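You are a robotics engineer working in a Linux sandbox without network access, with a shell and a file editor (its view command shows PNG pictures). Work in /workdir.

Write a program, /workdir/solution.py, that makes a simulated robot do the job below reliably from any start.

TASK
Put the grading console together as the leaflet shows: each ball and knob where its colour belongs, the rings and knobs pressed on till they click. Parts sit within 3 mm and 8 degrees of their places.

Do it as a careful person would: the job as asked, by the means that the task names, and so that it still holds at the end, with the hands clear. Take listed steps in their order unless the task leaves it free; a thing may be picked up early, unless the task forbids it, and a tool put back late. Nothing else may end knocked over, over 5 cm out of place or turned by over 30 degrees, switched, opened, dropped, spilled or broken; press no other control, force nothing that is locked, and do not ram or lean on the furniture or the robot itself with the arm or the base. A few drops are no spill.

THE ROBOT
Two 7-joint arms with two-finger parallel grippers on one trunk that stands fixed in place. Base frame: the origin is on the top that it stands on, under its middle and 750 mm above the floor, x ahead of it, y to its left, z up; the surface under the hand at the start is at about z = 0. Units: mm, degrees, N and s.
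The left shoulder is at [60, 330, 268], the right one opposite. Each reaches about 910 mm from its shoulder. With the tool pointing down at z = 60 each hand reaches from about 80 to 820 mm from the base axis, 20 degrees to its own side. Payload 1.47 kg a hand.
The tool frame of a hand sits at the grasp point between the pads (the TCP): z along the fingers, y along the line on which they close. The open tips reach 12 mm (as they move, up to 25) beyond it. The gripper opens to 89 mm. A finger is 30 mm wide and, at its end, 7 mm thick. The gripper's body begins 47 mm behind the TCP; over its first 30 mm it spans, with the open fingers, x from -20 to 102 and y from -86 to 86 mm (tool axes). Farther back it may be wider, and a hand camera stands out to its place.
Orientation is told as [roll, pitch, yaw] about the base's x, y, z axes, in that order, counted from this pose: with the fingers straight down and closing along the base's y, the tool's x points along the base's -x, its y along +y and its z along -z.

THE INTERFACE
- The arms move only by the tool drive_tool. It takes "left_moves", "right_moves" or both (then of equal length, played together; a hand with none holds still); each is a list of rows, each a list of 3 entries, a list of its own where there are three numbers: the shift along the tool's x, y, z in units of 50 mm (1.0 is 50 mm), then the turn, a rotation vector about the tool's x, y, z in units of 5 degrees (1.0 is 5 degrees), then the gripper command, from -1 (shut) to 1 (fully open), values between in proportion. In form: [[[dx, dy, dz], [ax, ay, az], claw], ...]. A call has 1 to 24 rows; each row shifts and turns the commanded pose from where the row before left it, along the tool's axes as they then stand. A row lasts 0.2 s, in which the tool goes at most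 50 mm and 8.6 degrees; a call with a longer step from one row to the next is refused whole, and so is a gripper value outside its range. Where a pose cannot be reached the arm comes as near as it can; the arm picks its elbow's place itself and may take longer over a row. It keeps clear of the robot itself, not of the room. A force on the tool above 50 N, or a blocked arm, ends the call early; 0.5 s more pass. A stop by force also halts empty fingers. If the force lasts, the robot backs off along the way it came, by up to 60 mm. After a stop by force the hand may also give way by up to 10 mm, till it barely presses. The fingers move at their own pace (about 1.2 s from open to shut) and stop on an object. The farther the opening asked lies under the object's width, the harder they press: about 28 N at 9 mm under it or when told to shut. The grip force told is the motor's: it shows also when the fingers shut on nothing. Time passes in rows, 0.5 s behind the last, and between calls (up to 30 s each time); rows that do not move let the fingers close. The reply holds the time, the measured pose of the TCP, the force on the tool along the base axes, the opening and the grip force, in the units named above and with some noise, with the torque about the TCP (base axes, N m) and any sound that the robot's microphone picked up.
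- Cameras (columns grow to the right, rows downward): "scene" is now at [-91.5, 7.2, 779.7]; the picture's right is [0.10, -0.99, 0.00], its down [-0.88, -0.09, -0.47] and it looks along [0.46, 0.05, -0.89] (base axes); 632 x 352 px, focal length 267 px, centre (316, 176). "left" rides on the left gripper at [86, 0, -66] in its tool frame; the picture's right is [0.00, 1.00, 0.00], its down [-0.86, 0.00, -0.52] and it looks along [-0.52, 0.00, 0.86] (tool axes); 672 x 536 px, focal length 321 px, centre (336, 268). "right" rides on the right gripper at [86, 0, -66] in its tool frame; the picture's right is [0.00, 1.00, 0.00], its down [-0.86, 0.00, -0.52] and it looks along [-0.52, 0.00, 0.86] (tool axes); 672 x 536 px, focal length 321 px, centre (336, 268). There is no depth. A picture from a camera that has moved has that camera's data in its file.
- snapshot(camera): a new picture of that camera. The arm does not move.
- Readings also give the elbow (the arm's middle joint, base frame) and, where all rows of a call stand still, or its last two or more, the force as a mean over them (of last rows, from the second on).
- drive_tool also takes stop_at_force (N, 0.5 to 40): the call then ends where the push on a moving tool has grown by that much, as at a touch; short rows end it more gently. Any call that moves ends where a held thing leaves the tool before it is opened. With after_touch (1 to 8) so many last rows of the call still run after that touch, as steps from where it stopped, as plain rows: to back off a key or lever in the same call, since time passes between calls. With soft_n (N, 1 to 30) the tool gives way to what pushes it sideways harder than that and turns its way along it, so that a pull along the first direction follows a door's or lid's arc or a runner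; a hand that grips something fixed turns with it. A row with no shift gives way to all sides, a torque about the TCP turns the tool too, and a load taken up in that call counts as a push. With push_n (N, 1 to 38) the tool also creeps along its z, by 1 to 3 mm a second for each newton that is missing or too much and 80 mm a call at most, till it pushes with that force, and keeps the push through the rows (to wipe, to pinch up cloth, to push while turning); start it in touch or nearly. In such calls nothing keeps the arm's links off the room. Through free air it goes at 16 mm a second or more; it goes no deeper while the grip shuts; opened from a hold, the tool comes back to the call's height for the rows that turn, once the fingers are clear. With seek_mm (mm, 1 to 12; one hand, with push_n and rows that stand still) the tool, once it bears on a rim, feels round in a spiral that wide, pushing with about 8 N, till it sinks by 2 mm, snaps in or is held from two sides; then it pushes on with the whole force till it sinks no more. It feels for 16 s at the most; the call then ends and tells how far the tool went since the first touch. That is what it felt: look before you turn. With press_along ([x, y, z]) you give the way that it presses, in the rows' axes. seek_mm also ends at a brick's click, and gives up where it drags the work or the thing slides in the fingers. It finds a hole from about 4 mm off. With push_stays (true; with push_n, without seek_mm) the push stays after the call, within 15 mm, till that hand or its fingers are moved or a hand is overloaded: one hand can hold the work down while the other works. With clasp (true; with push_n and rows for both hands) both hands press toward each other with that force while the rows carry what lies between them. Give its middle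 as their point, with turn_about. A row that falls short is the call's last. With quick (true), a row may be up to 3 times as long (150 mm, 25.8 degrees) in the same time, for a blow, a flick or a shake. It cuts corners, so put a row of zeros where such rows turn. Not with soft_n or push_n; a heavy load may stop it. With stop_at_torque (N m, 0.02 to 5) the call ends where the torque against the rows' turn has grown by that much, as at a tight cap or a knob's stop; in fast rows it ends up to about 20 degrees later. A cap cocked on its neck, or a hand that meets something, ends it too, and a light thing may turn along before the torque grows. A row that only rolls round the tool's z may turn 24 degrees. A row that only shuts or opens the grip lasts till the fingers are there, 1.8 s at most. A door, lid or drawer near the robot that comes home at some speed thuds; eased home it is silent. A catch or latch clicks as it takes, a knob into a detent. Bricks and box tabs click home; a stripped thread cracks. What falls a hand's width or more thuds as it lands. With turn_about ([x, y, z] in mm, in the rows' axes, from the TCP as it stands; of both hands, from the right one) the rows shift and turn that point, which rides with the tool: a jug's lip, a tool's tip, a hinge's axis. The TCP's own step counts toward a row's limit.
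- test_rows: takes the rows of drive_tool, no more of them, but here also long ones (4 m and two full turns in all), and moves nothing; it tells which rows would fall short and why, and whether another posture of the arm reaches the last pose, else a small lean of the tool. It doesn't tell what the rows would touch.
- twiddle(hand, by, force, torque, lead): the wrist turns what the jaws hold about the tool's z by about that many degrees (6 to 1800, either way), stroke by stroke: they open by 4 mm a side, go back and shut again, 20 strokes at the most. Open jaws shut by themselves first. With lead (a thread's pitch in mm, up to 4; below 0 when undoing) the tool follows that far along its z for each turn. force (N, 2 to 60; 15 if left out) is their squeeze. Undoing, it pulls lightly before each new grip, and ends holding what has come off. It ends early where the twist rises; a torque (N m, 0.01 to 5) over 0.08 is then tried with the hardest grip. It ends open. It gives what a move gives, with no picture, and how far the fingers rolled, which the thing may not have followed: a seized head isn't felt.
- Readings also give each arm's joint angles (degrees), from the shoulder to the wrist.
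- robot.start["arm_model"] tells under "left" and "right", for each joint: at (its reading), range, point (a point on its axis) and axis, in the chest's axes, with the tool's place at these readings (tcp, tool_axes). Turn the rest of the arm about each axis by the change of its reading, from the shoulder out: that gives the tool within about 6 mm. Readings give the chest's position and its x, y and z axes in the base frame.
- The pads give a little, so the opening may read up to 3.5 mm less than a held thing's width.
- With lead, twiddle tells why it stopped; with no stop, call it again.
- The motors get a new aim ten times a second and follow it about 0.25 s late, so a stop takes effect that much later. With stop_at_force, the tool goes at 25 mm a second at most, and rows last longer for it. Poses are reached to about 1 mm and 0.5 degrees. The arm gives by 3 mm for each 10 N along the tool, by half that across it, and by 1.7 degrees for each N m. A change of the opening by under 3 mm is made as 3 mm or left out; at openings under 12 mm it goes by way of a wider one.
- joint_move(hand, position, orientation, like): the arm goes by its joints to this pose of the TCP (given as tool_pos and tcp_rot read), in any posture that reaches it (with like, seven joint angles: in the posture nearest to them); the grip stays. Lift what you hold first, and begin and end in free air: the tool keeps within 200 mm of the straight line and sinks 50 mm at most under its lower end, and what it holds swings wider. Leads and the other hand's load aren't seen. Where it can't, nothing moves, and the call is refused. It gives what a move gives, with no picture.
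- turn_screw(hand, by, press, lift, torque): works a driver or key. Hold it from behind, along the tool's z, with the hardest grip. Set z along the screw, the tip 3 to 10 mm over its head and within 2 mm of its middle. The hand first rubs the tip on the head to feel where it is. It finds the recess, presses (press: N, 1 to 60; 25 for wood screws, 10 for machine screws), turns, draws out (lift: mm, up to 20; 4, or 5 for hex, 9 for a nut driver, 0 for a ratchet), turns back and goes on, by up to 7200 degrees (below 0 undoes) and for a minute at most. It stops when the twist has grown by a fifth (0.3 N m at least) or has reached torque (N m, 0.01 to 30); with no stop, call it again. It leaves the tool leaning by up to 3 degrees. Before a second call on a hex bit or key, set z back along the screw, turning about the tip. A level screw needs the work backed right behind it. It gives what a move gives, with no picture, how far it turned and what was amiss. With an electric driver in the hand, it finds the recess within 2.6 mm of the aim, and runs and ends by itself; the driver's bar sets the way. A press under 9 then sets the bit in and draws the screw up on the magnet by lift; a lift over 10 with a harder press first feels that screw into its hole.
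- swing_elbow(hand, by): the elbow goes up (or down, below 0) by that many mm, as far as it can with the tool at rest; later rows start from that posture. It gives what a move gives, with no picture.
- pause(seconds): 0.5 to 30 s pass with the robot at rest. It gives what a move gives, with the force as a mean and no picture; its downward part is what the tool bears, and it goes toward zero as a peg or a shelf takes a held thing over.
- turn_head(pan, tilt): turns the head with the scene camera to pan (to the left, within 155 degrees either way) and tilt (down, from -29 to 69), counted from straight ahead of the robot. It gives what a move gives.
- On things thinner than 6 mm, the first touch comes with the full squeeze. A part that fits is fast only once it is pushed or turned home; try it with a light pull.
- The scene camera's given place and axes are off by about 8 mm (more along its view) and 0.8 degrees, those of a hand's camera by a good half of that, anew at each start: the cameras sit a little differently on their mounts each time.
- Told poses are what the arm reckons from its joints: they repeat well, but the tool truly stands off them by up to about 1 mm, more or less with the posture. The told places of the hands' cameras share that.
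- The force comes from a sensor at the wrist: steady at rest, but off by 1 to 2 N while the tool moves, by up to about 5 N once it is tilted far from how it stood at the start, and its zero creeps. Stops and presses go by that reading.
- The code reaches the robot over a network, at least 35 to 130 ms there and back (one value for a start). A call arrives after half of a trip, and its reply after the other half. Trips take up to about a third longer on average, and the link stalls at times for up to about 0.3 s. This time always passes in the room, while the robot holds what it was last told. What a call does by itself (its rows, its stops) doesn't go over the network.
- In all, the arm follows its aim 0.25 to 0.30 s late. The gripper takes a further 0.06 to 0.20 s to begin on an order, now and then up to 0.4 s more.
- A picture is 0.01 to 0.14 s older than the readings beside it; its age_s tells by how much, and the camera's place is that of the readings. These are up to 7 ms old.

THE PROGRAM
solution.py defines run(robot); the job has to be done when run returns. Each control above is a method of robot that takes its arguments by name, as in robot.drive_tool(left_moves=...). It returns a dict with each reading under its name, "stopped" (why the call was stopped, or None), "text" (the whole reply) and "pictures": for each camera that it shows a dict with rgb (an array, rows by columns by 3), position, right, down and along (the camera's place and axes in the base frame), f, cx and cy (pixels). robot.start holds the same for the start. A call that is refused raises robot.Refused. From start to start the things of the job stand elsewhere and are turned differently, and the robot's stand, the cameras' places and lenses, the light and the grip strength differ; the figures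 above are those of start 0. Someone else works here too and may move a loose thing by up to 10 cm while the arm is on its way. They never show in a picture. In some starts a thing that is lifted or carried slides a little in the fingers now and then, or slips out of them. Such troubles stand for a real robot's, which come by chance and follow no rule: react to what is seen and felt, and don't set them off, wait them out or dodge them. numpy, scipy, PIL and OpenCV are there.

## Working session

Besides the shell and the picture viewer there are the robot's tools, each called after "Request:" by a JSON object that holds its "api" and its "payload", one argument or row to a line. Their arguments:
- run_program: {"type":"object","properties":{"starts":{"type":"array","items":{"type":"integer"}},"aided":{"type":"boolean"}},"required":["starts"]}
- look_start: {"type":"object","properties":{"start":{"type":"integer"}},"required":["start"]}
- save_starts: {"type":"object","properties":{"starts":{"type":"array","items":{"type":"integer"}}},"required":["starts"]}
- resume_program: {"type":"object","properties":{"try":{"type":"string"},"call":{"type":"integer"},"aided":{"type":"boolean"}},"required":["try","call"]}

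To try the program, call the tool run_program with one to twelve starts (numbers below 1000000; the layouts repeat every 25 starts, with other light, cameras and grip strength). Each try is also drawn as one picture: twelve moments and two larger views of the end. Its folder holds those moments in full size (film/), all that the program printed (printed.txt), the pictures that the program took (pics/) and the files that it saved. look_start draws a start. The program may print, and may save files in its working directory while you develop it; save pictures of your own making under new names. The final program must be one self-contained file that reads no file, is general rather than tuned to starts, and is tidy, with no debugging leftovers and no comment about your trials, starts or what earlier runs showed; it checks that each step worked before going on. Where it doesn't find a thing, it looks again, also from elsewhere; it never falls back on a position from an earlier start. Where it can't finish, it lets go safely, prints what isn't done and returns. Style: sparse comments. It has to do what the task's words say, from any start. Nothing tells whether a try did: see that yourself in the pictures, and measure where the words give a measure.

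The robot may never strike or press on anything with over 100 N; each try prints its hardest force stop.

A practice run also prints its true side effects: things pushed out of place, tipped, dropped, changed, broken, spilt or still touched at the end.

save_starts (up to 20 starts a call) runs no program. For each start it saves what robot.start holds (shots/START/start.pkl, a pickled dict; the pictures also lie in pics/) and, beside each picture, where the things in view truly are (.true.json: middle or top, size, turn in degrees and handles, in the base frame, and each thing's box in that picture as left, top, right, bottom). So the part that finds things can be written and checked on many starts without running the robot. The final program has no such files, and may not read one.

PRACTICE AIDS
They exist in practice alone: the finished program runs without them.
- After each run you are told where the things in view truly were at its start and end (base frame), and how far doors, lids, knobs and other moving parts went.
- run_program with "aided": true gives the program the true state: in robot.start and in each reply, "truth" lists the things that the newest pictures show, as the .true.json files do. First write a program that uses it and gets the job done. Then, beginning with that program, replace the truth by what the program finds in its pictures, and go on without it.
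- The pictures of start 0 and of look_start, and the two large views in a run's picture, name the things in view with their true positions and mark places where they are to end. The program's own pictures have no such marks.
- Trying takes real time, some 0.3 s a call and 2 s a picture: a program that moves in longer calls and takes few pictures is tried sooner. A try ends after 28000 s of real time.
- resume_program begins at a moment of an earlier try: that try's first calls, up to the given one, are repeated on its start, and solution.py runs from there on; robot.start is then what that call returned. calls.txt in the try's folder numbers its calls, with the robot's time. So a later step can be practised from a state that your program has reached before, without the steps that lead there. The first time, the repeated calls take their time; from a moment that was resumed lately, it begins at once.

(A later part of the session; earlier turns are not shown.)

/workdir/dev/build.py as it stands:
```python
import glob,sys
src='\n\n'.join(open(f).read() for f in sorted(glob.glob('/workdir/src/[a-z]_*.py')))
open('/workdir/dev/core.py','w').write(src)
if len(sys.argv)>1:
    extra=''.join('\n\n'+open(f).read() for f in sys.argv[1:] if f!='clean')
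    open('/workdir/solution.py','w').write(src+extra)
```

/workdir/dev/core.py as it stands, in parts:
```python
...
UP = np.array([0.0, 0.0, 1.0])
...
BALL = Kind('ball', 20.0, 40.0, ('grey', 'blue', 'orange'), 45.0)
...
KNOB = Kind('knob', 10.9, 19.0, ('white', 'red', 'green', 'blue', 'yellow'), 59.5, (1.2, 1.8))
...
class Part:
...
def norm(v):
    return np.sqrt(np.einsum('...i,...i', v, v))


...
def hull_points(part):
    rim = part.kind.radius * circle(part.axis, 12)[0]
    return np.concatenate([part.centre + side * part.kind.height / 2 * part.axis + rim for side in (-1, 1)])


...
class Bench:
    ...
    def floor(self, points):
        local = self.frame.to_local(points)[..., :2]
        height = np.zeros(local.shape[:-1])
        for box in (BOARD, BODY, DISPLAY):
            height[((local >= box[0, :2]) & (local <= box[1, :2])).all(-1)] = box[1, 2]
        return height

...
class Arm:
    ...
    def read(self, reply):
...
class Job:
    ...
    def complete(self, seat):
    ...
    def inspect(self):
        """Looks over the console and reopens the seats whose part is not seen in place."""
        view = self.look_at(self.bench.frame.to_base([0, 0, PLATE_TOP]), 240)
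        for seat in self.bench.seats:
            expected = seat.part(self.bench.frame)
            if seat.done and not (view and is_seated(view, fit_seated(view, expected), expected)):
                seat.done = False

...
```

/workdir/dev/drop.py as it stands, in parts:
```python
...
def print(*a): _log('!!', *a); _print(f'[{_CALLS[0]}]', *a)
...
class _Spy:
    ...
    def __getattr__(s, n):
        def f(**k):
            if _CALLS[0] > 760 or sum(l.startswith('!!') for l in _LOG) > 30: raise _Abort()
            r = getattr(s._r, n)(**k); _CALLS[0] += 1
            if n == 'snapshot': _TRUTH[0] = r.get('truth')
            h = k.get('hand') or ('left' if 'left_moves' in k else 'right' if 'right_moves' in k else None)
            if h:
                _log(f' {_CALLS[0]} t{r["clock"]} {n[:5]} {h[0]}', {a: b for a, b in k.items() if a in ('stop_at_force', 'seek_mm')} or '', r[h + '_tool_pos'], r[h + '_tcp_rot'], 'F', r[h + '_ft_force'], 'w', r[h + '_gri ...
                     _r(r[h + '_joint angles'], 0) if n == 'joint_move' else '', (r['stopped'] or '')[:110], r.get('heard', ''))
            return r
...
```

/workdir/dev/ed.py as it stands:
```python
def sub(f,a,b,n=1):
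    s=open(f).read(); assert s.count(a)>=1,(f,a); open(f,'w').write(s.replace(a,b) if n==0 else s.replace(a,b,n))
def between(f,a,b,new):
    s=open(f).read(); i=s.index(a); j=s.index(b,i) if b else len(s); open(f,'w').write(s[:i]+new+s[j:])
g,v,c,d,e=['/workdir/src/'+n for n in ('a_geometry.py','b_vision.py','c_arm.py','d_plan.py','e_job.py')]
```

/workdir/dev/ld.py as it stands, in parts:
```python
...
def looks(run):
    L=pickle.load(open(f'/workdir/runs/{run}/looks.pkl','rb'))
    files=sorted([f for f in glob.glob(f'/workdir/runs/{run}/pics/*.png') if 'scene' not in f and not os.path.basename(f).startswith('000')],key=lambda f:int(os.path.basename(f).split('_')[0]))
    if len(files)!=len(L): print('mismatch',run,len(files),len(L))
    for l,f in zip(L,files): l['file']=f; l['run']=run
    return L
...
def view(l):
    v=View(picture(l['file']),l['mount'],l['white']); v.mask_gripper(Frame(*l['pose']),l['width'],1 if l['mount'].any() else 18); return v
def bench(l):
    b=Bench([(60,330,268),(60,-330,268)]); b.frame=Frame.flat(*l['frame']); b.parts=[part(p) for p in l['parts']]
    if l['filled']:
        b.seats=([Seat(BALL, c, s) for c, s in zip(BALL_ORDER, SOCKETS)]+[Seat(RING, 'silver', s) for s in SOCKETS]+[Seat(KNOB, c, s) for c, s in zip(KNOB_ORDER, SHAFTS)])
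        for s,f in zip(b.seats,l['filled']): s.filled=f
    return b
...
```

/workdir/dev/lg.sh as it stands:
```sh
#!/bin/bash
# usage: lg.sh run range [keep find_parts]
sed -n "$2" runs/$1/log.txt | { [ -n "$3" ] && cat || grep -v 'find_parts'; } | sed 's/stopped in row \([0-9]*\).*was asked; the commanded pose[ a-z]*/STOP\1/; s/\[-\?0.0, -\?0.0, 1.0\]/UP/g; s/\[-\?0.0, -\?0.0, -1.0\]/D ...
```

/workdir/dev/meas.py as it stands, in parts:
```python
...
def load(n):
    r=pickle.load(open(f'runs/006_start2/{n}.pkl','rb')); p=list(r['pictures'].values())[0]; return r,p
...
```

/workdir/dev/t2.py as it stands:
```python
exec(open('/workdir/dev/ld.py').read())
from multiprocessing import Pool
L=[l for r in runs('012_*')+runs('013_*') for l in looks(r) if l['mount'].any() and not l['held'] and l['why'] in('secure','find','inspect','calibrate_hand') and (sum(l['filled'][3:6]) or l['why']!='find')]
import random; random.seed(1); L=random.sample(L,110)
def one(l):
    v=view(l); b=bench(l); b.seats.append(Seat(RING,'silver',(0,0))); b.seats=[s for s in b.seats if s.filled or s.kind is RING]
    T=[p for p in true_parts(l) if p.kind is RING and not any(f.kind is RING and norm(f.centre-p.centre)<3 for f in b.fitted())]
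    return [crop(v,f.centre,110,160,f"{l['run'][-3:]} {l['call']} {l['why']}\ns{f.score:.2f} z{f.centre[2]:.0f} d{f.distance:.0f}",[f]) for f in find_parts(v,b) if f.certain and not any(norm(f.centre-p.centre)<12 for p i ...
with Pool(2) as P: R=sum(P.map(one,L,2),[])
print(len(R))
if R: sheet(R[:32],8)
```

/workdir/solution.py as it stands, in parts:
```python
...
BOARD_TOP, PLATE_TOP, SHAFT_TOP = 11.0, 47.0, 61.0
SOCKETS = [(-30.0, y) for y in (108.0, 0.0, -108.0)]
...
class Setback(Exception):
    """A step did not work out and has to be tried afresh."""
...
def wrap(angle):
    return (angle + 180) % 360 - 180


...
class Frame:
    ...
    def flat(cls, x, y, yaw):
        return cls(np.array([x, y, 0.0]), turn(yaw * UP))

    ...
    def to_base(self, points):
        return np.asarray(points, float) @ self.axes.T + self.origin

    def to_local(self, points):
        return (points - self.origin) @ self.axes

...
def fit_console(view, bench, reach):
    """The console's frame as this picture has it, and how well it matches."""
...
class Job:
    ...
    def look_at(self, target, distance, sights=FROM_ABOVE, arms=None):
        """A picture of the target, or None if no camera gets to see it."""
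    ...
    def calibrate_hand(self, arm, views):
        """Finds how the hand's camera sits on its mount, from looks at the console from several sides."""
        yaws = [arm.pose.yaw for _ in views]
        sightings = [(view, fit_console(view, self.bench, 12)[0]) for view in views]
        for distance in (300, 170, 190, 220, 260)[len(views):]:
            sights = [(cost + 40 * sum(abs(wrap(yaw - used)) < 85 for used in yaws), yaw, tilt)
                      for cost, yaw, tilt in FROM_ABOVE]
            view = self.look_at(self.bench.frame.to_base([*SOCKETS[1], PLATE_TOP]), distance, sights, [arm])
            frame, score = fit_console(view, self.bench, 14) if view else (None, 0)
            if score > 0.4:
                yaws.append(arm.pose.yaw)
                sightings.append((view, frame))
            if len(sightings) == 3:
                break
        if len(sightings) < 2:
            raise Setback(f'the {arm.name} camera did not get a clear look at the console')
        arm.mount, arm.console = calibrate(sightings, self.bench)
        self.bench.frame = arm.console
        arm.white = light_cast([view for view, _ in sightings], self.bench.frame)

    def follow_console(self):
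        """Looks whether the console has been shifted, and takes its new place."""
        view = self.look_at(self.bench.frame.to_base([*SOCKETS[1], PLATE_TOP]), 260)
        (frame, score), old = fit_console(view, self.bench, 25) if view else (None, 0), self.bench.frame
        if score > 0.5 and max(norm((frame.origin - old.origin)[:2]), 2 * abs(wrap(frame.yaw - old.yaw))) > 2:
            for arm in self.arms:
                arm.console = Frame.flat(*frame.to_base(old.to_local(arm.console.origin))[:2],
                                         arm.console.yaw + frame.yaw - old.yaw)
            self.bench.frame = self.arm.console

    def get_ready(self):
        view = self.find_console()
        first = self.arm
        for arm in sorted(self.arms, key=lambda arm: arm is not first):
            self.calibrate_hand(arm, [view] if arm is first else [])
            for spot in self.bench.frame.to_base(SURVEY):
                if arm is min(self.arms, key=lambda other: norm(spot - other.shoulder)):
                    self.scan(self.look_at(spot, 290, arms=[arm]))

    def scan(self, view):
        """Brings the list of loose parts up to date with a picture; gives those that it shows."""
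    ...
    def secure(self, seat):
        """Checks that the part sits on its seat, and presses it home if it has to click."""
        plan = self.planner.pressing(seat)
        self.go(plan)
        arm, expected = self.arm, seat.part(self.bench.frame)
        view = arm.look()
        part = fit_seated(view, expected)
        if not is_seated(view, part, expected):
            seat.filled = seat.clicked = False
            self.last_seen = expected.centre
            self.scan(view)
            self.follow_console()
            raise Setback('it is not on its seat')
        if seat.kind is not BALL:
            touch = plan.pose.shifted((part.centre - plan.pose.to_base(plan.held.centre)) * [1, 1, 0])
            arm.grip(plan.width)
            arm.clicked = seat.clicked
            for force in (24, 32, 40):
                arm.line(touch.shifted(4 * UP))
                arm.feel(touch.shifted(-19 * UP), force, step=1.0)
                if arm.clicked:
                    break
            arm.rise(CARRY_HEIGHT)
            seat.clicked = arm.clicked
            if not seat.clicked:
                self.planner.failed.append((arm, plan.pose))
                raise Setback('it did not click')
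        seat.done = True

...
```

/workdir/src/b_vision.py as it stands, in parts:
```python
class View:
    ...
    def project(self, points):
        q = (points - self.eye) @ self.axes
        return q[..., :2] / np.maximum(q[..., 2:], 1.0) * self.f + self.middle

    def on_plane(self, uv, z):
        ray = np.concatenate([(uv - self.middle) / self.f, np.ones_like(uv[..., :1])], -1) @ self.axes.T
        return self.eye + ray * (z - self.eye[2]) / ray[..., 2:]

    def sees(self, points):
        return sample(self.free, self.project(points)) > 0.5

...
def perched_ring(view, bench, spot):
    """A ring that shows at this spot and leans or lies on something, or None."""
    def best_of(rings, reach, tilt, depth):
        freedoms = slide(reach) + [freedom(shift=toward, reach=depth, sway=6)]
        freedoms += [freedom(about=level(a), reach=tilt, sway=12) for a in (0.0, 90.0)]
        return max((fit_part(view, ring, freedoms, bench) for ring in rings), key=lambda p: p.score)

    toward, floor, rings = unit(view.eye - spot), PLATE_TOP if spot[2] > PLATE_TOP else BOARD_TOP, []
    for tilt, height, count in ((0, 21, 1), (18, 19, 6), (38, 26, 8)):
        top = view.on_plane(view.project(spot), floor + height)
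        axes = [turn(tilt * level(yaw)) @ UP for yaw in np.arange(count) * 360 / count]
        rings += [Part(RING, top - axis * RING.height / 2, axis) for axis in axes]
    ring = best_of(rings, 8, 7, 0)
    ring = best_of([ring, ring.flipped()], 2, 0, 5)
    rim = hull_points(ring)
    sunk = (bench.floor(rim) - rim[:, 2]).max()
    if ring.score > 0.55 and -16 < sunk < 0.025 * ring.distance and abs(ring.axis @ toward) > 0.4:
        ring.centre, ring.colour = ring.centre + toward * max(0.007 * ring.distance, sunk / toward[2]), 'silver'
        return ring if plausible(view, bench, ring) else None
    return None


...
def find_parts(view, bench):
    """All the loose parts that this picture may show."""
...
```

View /workdir/dev/t.png

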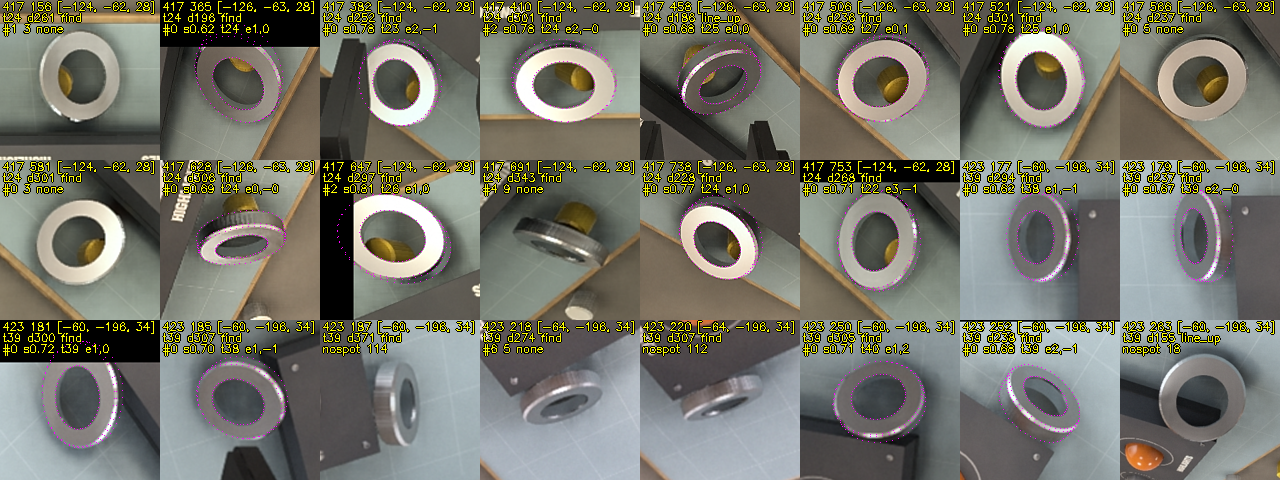

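```bash
cd /workdir; cat > dev/t3.py <<'EOF'
exec(open('/workdir/dev/ld.py').read())
S=pickle.load(open('/workdir/dev/rings.pkl','rb'))
for l,c,t,loc,d,vis in [s for s in S if s[0]['run']=='014_start417' and s[0]['call'] in(156,566,581) and s[1][2]<45]:
    v=view(l); b=bench(l); log=[]
    def fp(*a,f=fit_part): r=f(*a); log.append(r); return r
    core.fit_part=fp
    r=perched_ring(v,b,v.on_plane(v.project(c+5*UP),17))
    print(c,r and r.score)
    for p in sorted(log[:-2],key=lambda p:-p.score)[:3]+log[-2:]: print('  ',(p.centre-c).round(1),p.axis.round(2),round(p.score,2),(b.floor(hull_points(p))-hull_points(p)[:,2]).max().round(1))
EOF
python3 dev/t3.py
```

```text
[234. -83.  28.] None
   [-0.8 -0.5 -8.8] [-0.13  0.34  0.93] 0.76 7.4
   [-0.6 -0.5 -9.9] [-0.13  0.33  0.94] 0.76 8.1
   [-0.8 -0.5 -8.7] [-0.11  0.34  0.93] 0.74 6.9
   [-0.8 -0.5 -9.1] [-0.12  0.33  0.94] 0.74 7.3
   [ -0.1  -1.4 -14.3] [ 0.11 -0.23 -0.97] 0.42 10.0
[234. -83.  28.] None
   [-1.  -3.6 -5.8] [-0.02  0.43  0.9 ] 0.71 6.3
   [-0.8 -3.5 -5.4] [-0.07  0.44  0.89] 0.7 6.2
   [-2.2 -3.9 -3.6] [0.25 0.69 0.68] 0.7 10.9
   [-0.8 -3.7 -5.4] [-0.05  0.46  0.88] 0.71 6.7
   [ -1.5  -7.1 -10.7] [ 0.08 -0.39 -0.92] 0.41 10.0
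[234. -83.  28.] None
   [  0.7  -2.7 -10.9] [-0.17  0.36  0.92] 0.84 10.4
   [  0.6  -3.  -10.6] [-0.17  0.42  0.89] 0.83 11.6
   [ 0.1 -2.6 -9.2] [-0.13  0.4   0.91] 0.82 9.0
   [ 0.4 -2.5 -9.5] [-0.19  0.35  0.92] 0.82 9.1
   [  1.5  -3.9 -14.7] [ 0.16 -0.34 -0.93] 0.46 13.7
```

```bash
cd /workdir; sed -i 's/sunk < 0.025 \* ring.distance/sunk < 0.05 * ring.distance/' src/b_vision.py; python3 dev/build.py; sed -i "s/runs('012_\*')+runs('013_\*')/runs('012_*')+runs('014_*')/; s/random.seed(1); L=random.sample(L,110)/random.seed(2); L=random.sample(L,200)/" dev/t2.py; time python3 dev/t2.py; cat > dev/t3.py <<'EOF'
exec(open('/workdir/dev/ld.py').read())
n=0
for l in looks('014_start421'):
    if l['call']<335 or l['held']: continue
    v=view(l); b=bench(l); c=np.array([438,104,69.])
    if v.sees(hull_points(Part(KNOB,c))).all() and norm(v.eye-c)<330:
        n+=1
        if n%3==0: print(l['call'],round(norm(v.eye-c)),[(p.colour,p.centre.round().tolist(),p.lying,round(p.score,2)) for p in find_parts(v,b)])
    if n>40: break
EOF
python3 dev/t3.py
```

```text
1
339 258 [('white', [438.0, 103.0, 70.0], np.False_, np.float64(0.68))]
347 162 [('white', [438.0, 103.0, 70.0], np.False_, np.float64(0.7))]
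437 318 [('white', [437.0, 101.0, 70.0], np.False_, np.float64(0.68))]
449 288 [('white', [437.0, 105.0, 70.0], np.False_, np.float64(0.65))]
490 195 [('white', [437.0, 103.0, 70.0], np.False_, np.float64(0.66))]
496 195 [('white', [438.0, 103.0, 70.0], np.False_, np.float64(0.67))]
502 220 [('white', [437.0, 103.0, 70.0], np.False_, np.float64(0.69)), ('white', [469.0, 113.0, 22.0], np.True_, np.float64(0.4))]
565 160 [('white', [438.0, 104.0, 70.0], np.False_, np.float64(0.79))]
580 287 []
616 259 [('white', [438.0, 103.0, 70.0], np.False_, np.float64(0.67))]
626 162 [('white', [438.0, 103.0, 70.0], np.False_, np.float64(0.72))]
677 221 [('white', [437.0, 103.0, 70.0], np.False_, np.float64(0.68)), ('white', [469.0, 113.0, 22.0], np.True_, np.float64(0.42))]
720 281 [('white', [497.0, 103.0, 22.0], np.True_, np.float64(0.39))]
real	5m40.725s
user	11m0.624s
sys	0m11.994s
```

```bash
cd /workdir; ls runs | cut -c1-3 | uniq -c | tr '\n' ' '; echo; grep -h 'slipped' runs/00*/printed.txt runs/01[0-2]*/printed.txt 2>/dev/null | sed 's/^\[[0-9]*\] //' | awk '{print $2}' | sort | uniq -c; echo natural in 013/014; for f in runs/01[34]*/log.txt; do grep -B1 'slipped' $f | grep -v 'DROP\|slipped\|^--' | cut -c1-200; done;  grep -h 'did not close\|met something' runs/00*/printed.txt runs/01[0-4]*/printed.txt 2>/dev/null | sed 's/^\[[0-9]*\] //' | awk '{print $2}' | sort | uniq -c
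```

```text
      1 003       1 004       1 005       1 006       2 007       1 008       1 009      12 010      12 011      12 012      10 013       8 014 
      8 knob
      8 ring
natural in 013/014
 275 t476.8 joint r  [468.1, -277.7, 117.6] [0.2, -0.3, 31.1] F [0.5, 0.2, 0.3] w 45.5 [8.0, -2.0, -1.0, 139.0, 0.0, 43.0, 156.0] stopped (right hand): the held thing left the tool; the commanded pose
 354 t643.6 joint l  [370.7, 190.6, 145.3] [0.1, 7.3, -128.5] F [-0.5, 0.8, 0.0] w 10.0 [21.0, -20.0, 7.0, 152.0, -7.0, 46.0, 84.0] stopped (left hand): the held thing left the tool; the commanded pos
 190 t363.8 drive r {'stop_at_force': 4} [160.2, 30.4, 48.7] [0.6, 61.8, -67.1] F [-2.0, -0.1, 0.3] w 10.0  stopped in row 4 (right hand): the held thing left the tool; the commanded pose is now the m
      8 ball
     17 knob
      7 ring
```

View /workdir/dev/t.png

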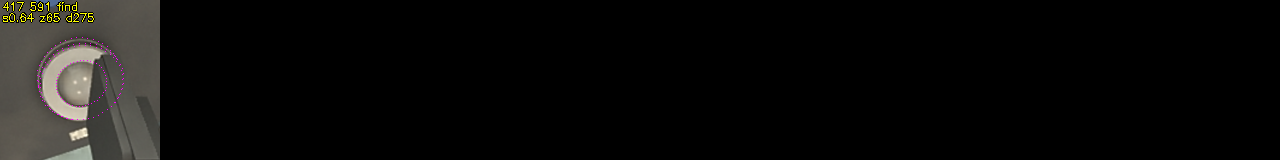

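```bash
cd /workdir; cat > dev/p1.py <<'EOF'
exec(open('/workdir/dev/ed.py').read())
between(e,'        for round_ in range(3):','\n\ndef run','''        seats = self.bench.seats
        for rounds_left in (2, 1, 0):
            empty = [seat for seat in seats if not seat.filled]
            for seat in seats:
                beneath = [s for s in seats if s.spot == seat.spot and s.kind is BALL and s is not seat]
                if not seat.done and all(s.done for s in beneath):
                    self.complete(seat)
            if rounds_left and any(seat.filled for seat in empty):
                self.inspect()
''')
EOF
python3 dev/p1.py; sed -i 's/_CALLS\[0\] > 760/_CALLS[0] > 620/' dev/drop.py; python3 dev/build.py dev/drop.py; NOISE=1 python3 dev/mock.py 0 | cut -c1-80; cp -r src bak/src_r015
```

```text
0 done 11 jm 47 pics 50 T 337 cpu 23 blub:l0 greb:l3 orab:l1 silr:r3 silr:r13[x4
```

Request:
{"api": "run_program", "payload": {
  "starts": [400,401,402,405,406,411,412,418],
  "aided": true
}}

```text
start 400: the program ran to its end; ended at 752 s after 395 calls; force stops 0; side effects: none; picture: runs/015_start400/film.png
truly, at the start (base frame, mm): blue trackball middle [299.0, 293.0, 31.0], turned -171.0 degrees; grey trackball middle [236.0, 190.0, 31.0], turned 89.0 degrees; orange trackball middle [503.0, 299.0, 31.0], turned -107.0 degrees; trackball ring middle [177.0, -285.0, 12.0], turned -141.0 degrees; trackball ring middle [269.0, -324.0, 17.0], turned 89.0 degrees; trackball ring middle [432.0, -313.0, 17.0], turned -24.0 degrees; red encoder knob middle [343.0, -248.0, 21.0], turned -164.0 degrees; green encoder knob middle [454.0, 277.0, 21.0], turned 5.0 degrees; blue encoder knob middle [246.0, -207.0, 21.0], turned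 80.0 degrees; yellow encoder knob middle [183.0, 9.0, 10.0], turned -90.0 degrees; white encoder knob middle [224.0, -132.0, 21.0], turned -88.0 degrees; grading console leaflet middle [616.0, -20.0, 144.0], turned -90.0 degrees; grading console kit board middle [455.0, -20.0, 8.0], turned -90.0 degrees; grading console body middle [360.0, -20.0, 36.0], turned -90.0 degrees
truly, at the end (base frame, mm): blue trackball middle [329.0, 91.0, 45.0], turned -170.0 degrees; grey trackball middle [330.0, -18.0, 45.0], turned 73.0 degrees; orange trackball middle [331.0, -125.0, 45.0], turned -166.0 degrees; trackball ring middle [330.0, -18.0, 53.0], turned 39.0 degrees; trackball ring middle [331.0, -126.0, 53.0], turned 135.0 degrees; trackball ring middle [329.0, 90.0, 53.0], turned -81.0 degrees; red encoder knob middle [402.0, 111.0, 60.0], turned -91.0 degrees; green encoder knob middle [402.0, 47.0, 60.0], turned 80.0 degrees; blue encoder knob middle [403.0, -17.0, 60.0], turned 95.0 degrees; yellow encoder knob middle [403.0, -81.0, 60.0], turned 89.0 degrees; white encoder knob middle [404.0, -145.0, 60.0], turned -164.0 degrees
[88] silver ring at y = 108 on the console: it slipped out of the fingers
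[175] red knob at y = 128 on the console: it slipped out of the fingers
[207] green knob at y = 64 on the console: it slipped out of the fingers
[298] yellow knob at y = -64 on the console: it slipped out of the fingers
[330] white knob at y = -128 on the console: it slipped out of the fingers
[395] The console is put together.
calls 395 looks 77 seeks 0 real 1896 cpu 190

start 401: the program ran to its end; ended at 749 s after 396 calls; force stops 0; side effects: none; picture: runs/015_start401/film.png
truly, at the start (base frame, mm): blue trackball middle [512.0, 253.0, 31.0], turned -166.0 degrees; grey trackball middle [205.0, 200.0, 31.0], turned 59.0 degrees; orange trackball middle [337.0, 184.0, 31.0], turned 1.0 degrees; trackball ring middle [207.0, -337.0, 17.0], turned -109.0 degrees; trackball ring middle [320.0, -352.0, 17.0], turned -113.0 degrees; trackball ring middle [430.0, -323.0, 17.0], turned -112.0 degrees; red encoder knob middle [159.0, -177.0, 11.0], turned -84.0 degrees; green encoder knob middle [304.0, 298.0, 21.0], turned 83.0 degrees; blue encoder knob middle [293.0, -230.0, 21.0], turned 146.0 degrees; yellow encoder knob middle [156.0, -214.0, 10.0], turned 100.0 degrees; white encoder knob middle [154.0, -46.0, 10.0], turned 177.0 degrees; grading console body middle [360.0, -20.0, 36.0], turned -90.0 degrees; grading console kit board middle [455.0, -20.0, 8.0], turned -90.0 degrees; grading console leaflet middle [616.0, -20.0, 144.0], turned -90.0 degrees
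truly, at the end (base frame, mm): blue trackball middle [330.0, 88.0, 45.0], turned -163.0 degrees; grey trackball middle [330.0, -20.0, 45.0], turned 47.0 degrees; orange trackball middle [330.0, -128.0, 45.0], turned 66.0 degrees; trackball ring middle [330.0, -20.0, 53.0], turned -46.0 degrees; trackball ring middle [330.0, 88.0, 53.0], turned -98.0 degrees; trackball ring middle [330.0, -128.0, 53.0], turned -25.0 degrees; red encoder knob middle [403.0, 108.0, 60.0], turned -55.0 degrees; green encoder knob middle [403.0, 44.0, 60.0], turned -53.0 degrees; blue encoder knob middle [403.0, -20.0, 60.0], turned 175.0 degrees; yellow encoder knob middle [403.0, -84.0, 60.0], turned 101.0 degrees; white encoder knob middle [403.0, -148.0, 60.0], turned -24.0 degrees
[88] silver ring at y = 108 on the console: it slipped out of the fingers
[120] silver ring at y = 0 on the console: it slipped out of the fingers
[152] silver ring at y = -108 on the console: it slipped out of the fingers
[225] red knob at y = 128 on the console: it slipped out of the fingers
[257] green knob at y = 64 on the console: it slipped out of the fingers
[330] white knob at y = -128 on the console: it slipped out of the fingers
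[395] The console is put together.
calls 395 looks 78 seeks 0 real 1824 cpu 169

start 402: the program ran to its end; ended at 909 s after 477 calls; force stops 0; side effects: none; picture: runs/015_start402/film.png
truly, at the start (base frame, mm): blue trackball middle [434.0, 303.0, 31.0], turned -99.0 degrees; grey trackball middle [508.0, 317.0, 31.0], turned -141.0 degrees; orange trackball middle [490.0, 226.0, 31.0], turned -3.0 degrees; trackball ring middle [185.0, -224.0, 14.0], turned 54.0 degrees; trackball ring middle [360.0, -260.0, 17.0], turned -131.0 degrees; trackball ring middle [469.0, -370.0, 14.0], turned -12.0 degrees; red encoder knob middle [180.0, -301.0, 11.0], turned -87.0 degrees; green encoder knob middle [483.0, -6.0, 21.0], turned -29.0 degrees; blue encoder knob middle [151.0, -86.0, 10.0], turned -130.0 degrees; yellow encoder knob middle [237.0, -95.0, 21.0], turned -17.0 degrees; white encoder knob middle [164.0, -159.0, 11.0], turned 96.0 degrees; grading console body middle [360.0, -20.0, 36.0], turned -90.0 degrees; grading console kit board middle [455.0, -20.0, 8.0], turned -90.0 degrees; grading console leaflet middle [616.0, -20.0, 144.0], turned -90.0 degrees
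truly, at the end (base frame, mm): blue trackball middle [330.0, 88.0, 45.0], turned -94.0 degrees; grey trackball middle [330.0, -20.0, 45.0], turned 154.0 degrees; orange trackball middle [330.0, -128.0, 45.0], turned -48.0 degrees; trackball ring middle [330.0, -128.0, 53.0], turned -15.0 degrees; trackball ring middle [330.0, 88.0, 53.0], turned 150.0 degrees; trackball ring middle [330.0, -20.0, 53.0], turned 104.0 degrees; red encoder knob middle [403.0, 108.0, 60.0], turned -41.0 degrees; green encoder knob middle [403.0, 44.0, 60.0], turned -19.0 degrees; blue encoder knob middle [403.0, -20.0, 60.0], turned -158.0 degrees; yellow encoder knob middle [403.0, -84.0, 60.0], turned 63.0 degrees; white encoder knob middle [403.0, -148.0, 60.0], turned 68.0 degrees
[88] silver ring at y = 108 on the console: it slipped out of the fingers
[120] silver ring at y = 0 on the console: it slipped out of the fingers
[152] silver ring at y = -108 on the console: it slipped out of the fingers
[222] red knob at y = 128 on the console: it slipped out of the fingers
[290] green knob at y = 64 on the console: it slipped out of the fingers
[322] blue knob at y = 0 on the console: it slipped out of the fingers
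[360] yellow knob at y = -64 on the console: it slipped out of the fingers
[476] The console is put together.
calls 476 looks 99 seeks 0 real 2333 cpu 208

start 405: the program ran to its end; ended at 741 s after 390 calls; force stops 0; side effects: none; picture: runs/015_start405/film.png
truly, at the start (base frame, mm): blue trackball middle [203.0, 124.0, 31.0], turned 159.0 degrees; grey trackball middle [436.0, 191.0, 31.0], turned 119.0 degrees; orange trackball middle [216.0, 240.0, 31.0], turned 59.0 degrees; trackball ring middle [218.0, -141.0, 17.0], turned -108.0 degrees; trackball ring middle [431.0, -366.0, 15.0], turned -165.0 degrees; trackball ring middle [417.0, -280.0, 17.0], turned -177.0 degrees; red encoder knob middle [284.0, -251.0, 21.0], turned 135.0 degrees; green encoder knob middle [367.0, 348.0, 11.0], turned 180.0 degrees; blue encoder knob middle [295.0, -354.0, 21.0], turned -67.0 degrees; yellow encoder knob middle [173.0, -24.0, 10.0], turned 23.0 degrees; white encoder knob middle [142.0, -206.0, 10.0], turned -99.0 degrees; grading console body middle [360.0, -20.0, 36.0], turned -90.0 degrees; grading console leaflet middle [616.0, -20.0, 144.0], turned -90.0 degrees; grading console kit board middle [455.0, -20.0, 8.0], turned -90.0 degrees
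truly, at the end (base frame, mm): blue trackball middle [330.0, 88.0, 45.0], turned 30.0 degrees; grey trackball middle [330.0, -20.0, 45.0], turned -165.0 degrees; orange trackball middle [330.0, -128.0, 45.0], turned 46.0 degrees; trackball ring middle [330.0, 88.0, 53.0], turned -168.0 degrees; trackball ring middle [330.0, -128.0, 53.0], turned -156.0 degrees; trackball ring middle [330.0, -20.0, 53.0], turned -79.0 degrees; red encoder knob middle [403.0, 108.0, 60.0], turned 169.0 degrees; green encoder knob middle [403.0, 44.0, 60.0], turned 18.0 degrees; blue encoder knob middle [403.0, -20.0, 60.0], turned 3.0 degrees; yellow encoder knob middle [403.0, -84.0, 60.0], turned -70.0 degrees; white encoder knob middle [403.0, -148.0, 60.0], turned -16.0 degrees
[87] silver ring at y = 108 on the console: it slipped out of the fingers
[120] silver ring at y = 0 on the console: it slipped out of the fingers
[152] silver ring at y = -108 on the console: it slipped out of the fingers
[244] green knob at y = 64 on the console: it slipped out of the fingers
[277] blue knob at y = 0 on the console: it slipped out of the fingers
[309] yellow knob at y = -64 on the console: it slipped out of the fingers
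[340] white knob at y = -128 on the console: it slipped out of the fingers
[389] The console is put together.
calls 389 looks 75 seeks 0 real 1854 cpu 183

start 406: the program ran to its end; ended at 1145 s after 622 calls; force stops 0; side effects: none; picture: runs/015_start406/film.png
truly, at the start (base frame, mm): blue trackball middle [429.0, 307.0, 31.0], turned 91.0 degrees; grey trackball middle [223.0, 407.0, 31.0], turned -36.0 degrees; orange trackball middle [219.0, 244.0, 31.0], turned 45.0 degrees; trackball ring middle [104.0, -36.0, 6.0], turned -30.0 degrees; trackball ring middle [295.0, -206.0, 17.0], turned -82.0 degrees; trackball ring middle [454.0, -275.0, 13.0], turned -54.0 degrees; red encoder knob middle [166.0, 34.0, 11.0], turned 89.0 degrees; green encoder knob middle [494.0, 368.0, 21.0], turned -147.0 degrees; blue encoder knob middle [479.0, 106.0, 21.0], turned 76.0 degrees; yellow encoder knob middle [434.0, -128.0, 21.0], turned -142.0 degrees; white encoder knob middle [148.0, -122.0, 10.0], turned -102.0 degrees; grading console leaflet middle [616.0, 80.0, 144.0], turned -90.0 degrees; grading console body middle [360.0, 80.0, 36.0], turned -90.0 degrees; grading console kit board middle [455.0, 80.0, 8.0], turned -90.0 degrees
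truly, at the end (base frame, mm): blue trackball middle [330.0, 188.0, 45.0], turned 92.0 degrees; grey trackball middle [330.0, 80.0, 45.0], turned -96.0 degrees; orange trackball middle [330.0, -28.0, 45.0], turned 12.0 degrees; trackball ring middle [330.0, -28.0, 53.0], turned 147.0 degrees; trackball ring middle [330.0, 188.0, 53.0], turned -36.0 degrees; trackball ring middle [330.0, 80.0, 53.0], turned -145.0 degrees; red encoder knob middle [403.0, 208.0, 60.0], turned -164.0 degrees; green encoder knob middle [428.0, 206.0, 67.0], turned -127.0 degrees; blue encoder knob middle [403.0, 80.0, 60.0], turned 65.0 degrees; yellow encoder knob middle [403.0, 16.0, 60.0], turned -31.0 degrees; white encoder knob middle [403.0, -48.0, 60.0], turned -118.0 degrees; grading console body middle [360.0, 80.0, 36.0], turned -90.0 degrees; grading console kit board middle [455.0, 80.0, 8.0], turned -90.0 degrees; grading console leaflet middle [616.0, 80.0, 144.0], turned -90.0 degrees
[125] silver ring at y = -108 on the console: the fingers did not close on it
[138] silver ring at y = -108 on the console: it slipped out of the fingers
[212] red knob at y = 128 on the console: it slipped out of the fingers
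[266] green knob at y = 64 on the console: it slipped out of the fingers
[341] green knob at y = 64 on the console: it is nowhere to be seen
[352] blue knob at y = 0 on the console: it slipped out of the fingers
[410] yellow knob at y = -64 on the console: it slipped out of the fingers
[460] green knob at y = 64 on the console: it is not where it was
[488] green knob at y = 64 on the console: it is not where it was
[496] green knob at y = 64 on the console: it is not where it was
[514] green knob at y = 64 on the console: it is not where it was
[568] green knob at y = 64 on the console: it is not where it was
ABORTED
calls 621 looks 184 seeks 0 real 2707 cpu 270

start 411: the program ran to its end; ended at 835 s after 439 calls; force stops 0; side effects: none; picture: runs/015_start411/film.png
truly, at the start (base frame, mm): blue trackball middle [370.0, 216.0, 31.0], turned -76.0 degrees; grey trackball middle [246.0, 310.0, 31.0], turned -10.0 degrees; orange trackball middle [492.0, 226.0, 31.0], turned -113.0 degrees; trackball ring middle [112.0, -191.0, 6.0], turned -27.0 degrees; trackball ring middle [274.0, -259.0, 17.0], turned 4.0 degrees; trackball ring middle [306.0, -369.0, 14.0], turned 47.0 degrees; red encoder knob middle [248.0, 28.0, 21.0], turned -108.0 degrees; green encoder knob middle [345.0, 279.0, 21.0], turned 99.0 degrees; blue encoder knob middle [210.0, -164.0, 21.0], turned -163.0 degrees; yellow encoder knob middle [230.0, -92.0, 21.0], turned -74.0 degrees; white encoder knob middle [167.0, -112.0, 11.0], turned 91.0 degrees; grading console leaflet middle [616.0, -20.0, 144.0], turned -90.0 degrees; grading console body middle [360.0, -20.0, 36.0], turned -90.0 degrees; grading console kit board middle [455.0, -20.0, 8.0],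 turned -90.0 degrees
truly, at the end (base frame, mm): blue trackball middle [330.0, 88.0, 45.0], turned -55.0 degrees; grey trackball middle [330.0, -20.0, 45.0], turned -55.0 degrees; orange trackball middle [330.0, -128.0, 45.0], turned -156.0 degrees; trackball ring middle [330.0, -128.0, 53.0], turned -44.0 degrees; trackball ring middle [330.0, -20.0, 53.0], turned 3.0 degrees; trackball ring middle [330.0, 88.0, 53.0], turned 58.0 degrees; red encoder knob middle [403.0, 108.0, 60.0], turned 15.0 degrees; green encoder knob middle [403.0, 44.0, 60.0], turned -73.0 degrees; blue encoder knob middle [403.0, -20.0, 60.0], turned -74.0 degrees; yellow encoder knob middle [403.0, -84.0, 60.0], turned -152.0 degrees; white encoder knob middle [403.0, -148.0, 60.0], turned -54.0 degrees
[88] silver ring at y = 108 on the console: it slipped out of the fingers
[119] silver ring at y = 0 on the console: it slipped out of the fingers
[171] red knob at y = 128 on the console: it slipped out of the fingers
[204] green knob at y = 64 on the console: it slipped out of the fingers
[236] blue knob at y = 0 on the console: it slipped out of the fingers
[306] yellow knob at y = -64 on the console: it slipped out of the fingers
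[395] white knob at y = -128 on the console: it is not where it was
[413] white knob at y = -128 on the console: it slipped out of the fingers
[439] The console is put together.
calls 439 looks 90 seeks 0 real 2078 cpu 221

start 412: the program ran to its end; ended at 1737 s after 622 calls; force stops 0; side effects: none; picture: runs/015_start412/film.png
truly, at the start (base frame, mm): blue trackball middle [199.0, 462.0, 31.0], turned -132.0 degrees; grey trackball middle [460.0, 397.0, 31.0], turned -137.0 degrees; orange trackball middle [293.0, 441.0, 31.0], turned 147.0 degrees; trackball ring middle [120.0, 17.0, 6.0], turned 23.0 degrees; trackball ring middle [131.0, -87.0, 6.0], turned 88.0 degrees; trackball ring middle [424.0, -209.0, 6.0], turned 55.0 degrees; red encoder knob middle [259.0, -175.0, 10.0], turned 32.0 degrees; green encoder knob middle [333.0, 505.0, 21.0], turned 136.0 degrees; blue encoder knob middle [164.0, 110.0, 11.0], turned -83.0 degrees; yellow encoder knob middle [362.0, -81.0, 21.0], turned 162.0 degrees; white encoder knob middle [179.0, 206.0, 10.0], turned -155.0 degrees; grading console body middle [360.0, 180.0, 36.0], turned -90.0 degrees; grading console kit board middle [455.0, 180.0, 8.0], turned -90.0 degrees; grading console leaflet middle [616.0, 180.0, 144.0], turned -90.0 degrees
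truly, at the end (base frame, mm): blue trackball middle [330.0, 288.0, 45.0], turned 139.0 degrees; grey trackball middle [330.0, 180.0, 45.0], turned -168.0 degrees; orange trackball middle [329.0, 71.0, 45.0], turned 87.0 degrees; trackball ring middle [330.0, 288.0, 53.0], turned 171.0 degrees; trackball ring middle [264.0, 191.0, 39.0], turned 97.0 degrees; trackball ring middle [330.0, 180.0, 53.0], turned -12.0 degrees; red encoder knob middle [403.0, 308.0, 60.0], turned -44.0 degrees; green encoder knob middle [403.0, 244.0, 60.0], turned 62.0 degrees; blue encoder knob middle [403.0, 180.0, 60.0], turned -71.0 degrees; yellow encoder knob middle [403.0, 116.0, 60.0], turned -166.0 degrees; white encoder knob middle [403.0, 52.0, 60.0], turned -155.0 degrees; grading console body middle [360.0, 180.0, 36.0], turned -90.0 degrees; grading console kit board middle [455.0, 180.0, 8.0], turned -90.0 degrees; grading console leaflet middle [616.0, 180.0, 144.0], turned -90.0 degrees
[86] silver ring at y = 108 on the console: it slipped out of the fingers
[260] silver ring at y = 0 on the console: it slipped out of the fingers
[424] silver ring at y = -108 on the console: it is nowhere to be seen
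[454] green knob at y = 64 on the console: it slipped out of the fingers
[505] blue knob at y = 0 on the console: it slipped out of the fingers
ABORTED
calls 621 looks 205 seeks 0 real 4119 cpu 927

start 418: the program ran to its end; ended at 962 s after 513 calls; force stops 0; side effects: none; picture: runs/015_start418/film.png
truly, at the start (base frame, mm): blue trackball middle [504.0, 151.0, 31.0], turned -158.0 degrees; grey trackball middle [235.0, 46.0, 31.0], turned -37.0 degrees; orange trackball middle [483.0, 217.0, 31.0], turned -153.0 degrees; trackball ring middle [379.0, -380.0, 17.0], turned 83.0 degrees; trackball ring middle [453.0, -479.0, 12.0], turned -137.0 degrees; red encoder knob middle [153.0, -102.0, 10.0], turned -159.0 degrees; green encoder knob middle [183.0, 62.0, 11.0], turned -77.0 degrees; blue encoder knob middle [477.0, -205.0, 21.0], turned -69.0 degrees; yellow encoder knob middle [288.0, -345.0, 21.0], turned 170.0 degrees; white encoder knob middle [168.0, -273.0, 11.0], turned -79.0 degrees; grading console leaflet middle [616.0, -120.0, 144.0], turned -90.0 degrees; grading console body middle [360.0, -120.0, 36.0], turned -90.0 degrees; grading console kit board middle [455.0, -120.0, 8.0], turned -90.0 degrees
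truly, at the end (base frame, mm): blue trackball middle [330.0, -12.0, 45.0], turned -175.0 degrees; grey trackball middle [330.0, -120.0, 45.0], turned 103.0 degrees; orange trackball middle [330.0, -228.0, 45.0], turned 167.0 degrees; trackball ring middle [330.0, -120.0, 53.0], turned -60.0 degrees; trackball ring middle [330.0, -12.0, 53.0], turned 154.0 degrees; trackball ring middle [330.0, -228.0, 53.0], turned 149.0 degrees; red encoder knob middle [403.0, 8.0, 60.0], turned 108.0 degrees; green encoder knob middle [403.0, -56.0, 60.0], turned -73.0 degrees; blue encoder knob middle [403.0, -120.0, 60.0], turned -71.0 degrees; yellow encoder knob middle [403.0, -184.0, 60.0], turned -17.0 degrees; white encoder knob middle [403.0, -248.0, 60.0], turned -123.0 degrees
[88] silver ring at y = 108 on the console: it slipped out of the fingers
[116] silver ring at y = 0 on the console: the hand met something on its way down
[125] silver ring at y = 0 on the console: it slipped out of the fingers
[161] silver ring at y = -108 on the console: it slipped out of the fingers
[192] red knob at y = 128 on the console: it slipped out of the fingers
[264] green knob at y = 64 on the console: it slipped out of the fingers
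[353] yellow knob at y = -64 on the console: it slipped out of the fingers
[462] white knob at y = -128 on the console: it slipped out of the fingers
[480] white knob at y = -128 on the console: the spot to set it down was not free
[512] The console is put together.
calls 512 looks 108 seeks 0 real 2441 cpu 234
```

```bash
cd /workdir; grep -n 'fit_console' runs/015_start400/log.txt | cut -c1-80 | sed -n '7,30p'; python3 - <<'EOF'
exec(open('/workdir/dev/ld.py').read())
last=None
for l in looks('015_start400'):
    T=l['truth']
    if not T: continue
    T=T['things'] if isinstance(T,dict) else T
    b=[t for t in T if 'body' in t['name']]
    if b and (b[0]['centre'],b[0]['yaw'])!=last: last=(b[0]['centre'],b[0]['yaw']); print(l['call'],last)
EOF
```

```text
37:    fit_console [4.26, -2.93, 1.22] -0.42 s0.93 0.1s
70:    fit_console [0.48, -0.62, -0.16] 0.01 s0.95 0.0s
94:    fit_console [0.67, -0.3, 0.11] 0.02 s0.94 0.0s
118:    fit_console [0.77, -0.35, -0.16] 0.02 s0.94 0.0s
160:    fit_console [-0.32, 0.04, -0.13] -0.03 s0.87 0.0s
210:    fit_console [0.36, -0.12, -0.15] -0.03 s0.88 0.0s
238:    fit_console [0.0, 0.0, 0.0] 0.00 s0.00 0.0s
285:    fit_console [-0.56, 0.36, -0.41] -0.03 s0.75 0.1s
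392:    fit_console [0.73, 2.77, -0.22] 0.44 s0.73 0.0s
421:    fit_console [0.68, 3.05, -0.37] 0.47 s0.72 0.1s
468:    fit_console [1.07, 2.65, -0.44] 0.42 s0.76 0.1s
575:    fit_console [0.88, 3.14, 0.09] 0.43 s0.70 0.0s
6 ([360.0, -20.0, 36.0], -90.0)
220 ([360.0, -17.0, 36.0], -90.0)
```

```bash
cd /workdir; a=$(grep -n '^ 207 ' runs/015_start400/log.txt | head -1 | cut -d: -f1); bash dev/lg.sh 015_start400 "$a,+48p" 1 190
```

```text
 207 t444.3 drive l  [393.8,53.1,122] [0.1,-0.2,-0.2] F [-0.1,-0.4,0] w 35.6   
  DROP at [34.5,72.9,121.5]
!! green knob at y = 64 on the console: it slipped out of the fingers
  PLAN look_at left cost 3.0 [413.6,53.1,247.7] [37,-3,0,116,2,69,-144] 0.0 
 209 t447.7 joint l  [413.8,53.1,247.6] [-0.3,3,0.1] F [0,0,-0.3] w 35.6 [24,-3,13,116,3,69,-144]  
 210 LOOK find
    find_parts green knob [422.1,60.4,56.5] UP s0.74 0.8s
  PLAN line_up left cost 23.2 [414.1,60.4,80.2] [37,4,0,131,0,45,-143] 37.8 green knob [-8,0,23.7] DN s0.74
 211 t458.6 joint l  [414.2,60.5,125.2] [0.3,0.1,0.1] F [-0.1,-0.3,-0.3] w 35.6 [24,4,13,131,-1,46,-142]  
 212 t459.9 drive l  [414.3,60.6,125] [0.2,0.1,0.1] F [-0.2,-0.2,-0.2] w 38.7   
 213 LOOK line_up
    find_parts green knob [422.3,60.8,56.5] UP s0.66 0.8s
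    bore_contrast 0.750
 214 t466.4 drive l  [414.4,60.4,91.7] [-0.3,0,0.1] F [0,-0.4,0] w 38.7   
 215 t467.8 drive l f6 [414.5,60.7,75.9] [0.2,0,-0.4] F [-0.2,0,0] w 38.7   
 216 t469.2 drive l  [414.2,52.4,77.4] [-0.7,-0.4,-0.6] F [1.2,-15.7,0] w 21.3   
 217 t470.4 drive l  [414,60.7,121.2] [0.1,-0.2,-0.1] F [-0.2,-0.4,-0.2] w 21.3   
  PLAN set_down left cost 45.2 [448.8,373.9,30.8] [-36,10,0,139,64,73,-148] 35.8 green knob [-7.9,0,20.9] [0.01,0,1] s0.66
 218 t471.8 joint l  [413.8,60.5,146.7] [0.1,-0.1,-0.1] F [-0.1,-0.4,-0.5] w 21.3 [24,1,14,130,-1,49,-142]  
 219 t473.8 joint l  [448.7,373.7,122.5] [-0.2,62.2,112.3] F [-0.4,0,-0.2] w 21.3 [-34,10,-2,139,64,73,-148]  
 220 LOOK check_grip
    fit_held green knob [-7.9,0,20.9] [0.01,0,1] s0.66 -> green knob [-7.3,0.5,21.7] [0.02,-0,1] s0.62
    find_parts  0.8s
 221 t475.9 drive l  [449,374.2,56] [0.2,61.6,112.9] F [0.1,-0.1,0] w 21.3   
 222 t479.3 drive l f4 [449,374.3,29.7] [0.6,62.1,112.7] F [-0.5,-0.2,1.8] w 21.3   
 223 t480.4 drive l  [448.8,373.8,28.4] [0.6,62.2,112.8] F [-0.3,0.2,-0.3] w 35.9   
 224 t482.1 drive l  [448,374.3,117.8] [0.6,62.1,112.8] F [-0.1,-0.4,-0.5] w 35.9   
  PLAN look_at left cost 3.0 [423.7,412.7,190.7] [-22,-18,0,143,22,54,-95] 0.0 
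 225 t483.9 joint l  [423.9,412.5,190.3] [0,18.1,120.2] F [0,-0.4,-0.1] w 35.9 [-22,-18,1,144,23,54,-95]  
 226 LOOK find
    find_parts green knob [447.5,368.5,10.9] [0.33,-0.94,0] s0.71 | white knob [637.1,305.2,21.9] [1,0.01,0] s0.35 0.4s
  PLAN look_at left cost 0.0 [416.8,421.7,121.6] [-22,-11,0,149,27,42,-102] 0.0 
 227 t485.5 joint l  [416.9,421.3,121.8] [0.1,18.1,120.1] F [-0.2,-0.3,0.1] w 35.9 [-21,-11,-1,149,27,42,-102]  
 228 LOOK line_up
    find_parts green knob [447.4,368.5,10.9] [0.33,-0.94,0] s0.72 0.4s
  PLAN look_at left cost 3.0 [465.6,317.3,133.9] [15,8,0,125,-27,68,-41] 0.0 
 229 t488.2 joint l  [466.1,316.6,134.1] [0,-30,109.4] F [-0.2,-0.4,-0.2] w 35.9 [14,8,1,125,-27,68,-41]  
 230 LOOK tell_ends
    bore_contrast 0.003
  PLAN look_at left cost 4.3 [429.2,419.7,133.9] [-28,-5,0,142,37,55,56] 0.0 
 231 t491.0 joint l  [429,419.8,134.2] [0.1,-30.1,-70.3] F [-0.4,-0.2,0.1] w 35.9 [-26,-5,-2,142,37,54,56]  
 232 LOOK tell_ends
    bore_contrast 0.707
  PLAN line_up left cost 13.5 [452,355.6,28] [21,24,0,116,-41,88,151] 37.8 green knob [-8,0,20.4] [-0.5,-0,-0.87] s0.72
 233 t494.9 joint l  [452.1,355.7,145] [-0.2,60.1,-70.7] F [-0.4,-0.5,-0.3] w 35.9 [21,21,-1,116,-41,91,148]  
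 234 t495.8 joint l  [452,356.1,120.2] [-0.2,60.1,-70.6] F [0,-0.8,-0.1] w 35.9 [21,24,-1,116,-41,88,150]  
 235 t496.6 drive l  [451.7,355.7,120.3] [-0.3,60,-70.7] F [-0.1,-0.8,-0.3] w 35.9   
 236 LOOK line_up
    find_parts green knob [447.3,369.6,10.9] [0.32,-0.95,0] s0.61 0.6s
```

```bash
cd /workdir; cat > dev/p1.py <<'EOF'
exec(open('/workdir/dev/ed.py').read())
sub(e,'''        if len(sightings) < 2:
            raise Setback(f'the {arm.name} camera did not get a clear look at the console')
        arm.mount''','''        if not sightings:
            print(f'The {arm.name} camera got no clear look at the console, so that hand is not used.')
            self.arms.remove(arm)
            return
        arm.mount''')
between(e,'    def follow_console','    def get_ready','''    def follow_console(self):
        """Looks whether the console has been shifted; if so, takes its new place."""
        view = self.look_at(self.bench.frame.to_base([*SOCKETS[1], PLATE_TOP]), 260)
        (frame, score), old = fit_console(view, self.bench, 25) if view else (None, 0), self.bench.frame
        shifted = score > 0.5 and max(norm((frame.origin - old.origin)[:2]), 2 * abs(wrap(frame.yaw - old.yaw))) > 2
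        if shifted:
            for arm in self.arms:
                arm.console = Frame.flat(*frame.to_base(old.to_local(arm.console.origin))[:2],
                                         arm.console.yaw + frame.yaw - old.yaw)
            self.bench.frame = self.arm.console
        return shifted

''')
sub(e,'''            seat.filled = seat.clicked = False
            self.last_seen = expected.centre
            self.scan(view)
            self.follow_console()
            raise Setback('it is not on its seat')
''','''            if self.follow_console():
                raise Setback('the console has been shifted')
            seat.filled = seat.clicked = False
            self.last_seen = expected.centre
            raise Setback('it is not on its seat')
''')
EOF
python3 dev/p1.py; python3 dev/build.py clean; python3 -m pyflakes solution.py 2>&1 | head; awk 'length>125{print FILENAME": "FNR": "length}' solution.py; grep -n '#' solution.py; python3 - <<'EOF'
import ast,re
s=open('/workdir/solution.py').read(); t=ast.parse(s)
names=[n.name for n in ast.walk(t) if isinstance(n,(ast.FunctionDef,ast.ClassDef))]+[x.id for n in t.body if isinstance(n,ast.Assign) for y in n.targets for x in ast.walk(y) if isinstance(x,ast.Name)]+[a.name for n in t.body if isinstance(n,(ast.ImportFrom,)) for a in n.names]
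print([n for n in names if len(re.findall(r'\b'+n+r'\b',s))<2], len(s.split('\n')))
EOF
NOISE=1 python3 dev/mock.py 1 | cut -c1-80; cp -r src bak/src_r016; cp solution.py bak/solution_r016.py
```

```text
python3.13: No module named pyflakes
579:            # A standing knob's side may be as dark as its shadow, so its top counts by itself too.
1536:                # From over the part the camera would not see it, so it looks from elsewhere first.
['run', '__str__'] 1730
1 done 11 jm 52 pics 52 T 345 cpu 18 blub:l0 greb:l6 orab:l1 silr:r3 silr:r3 sil
```

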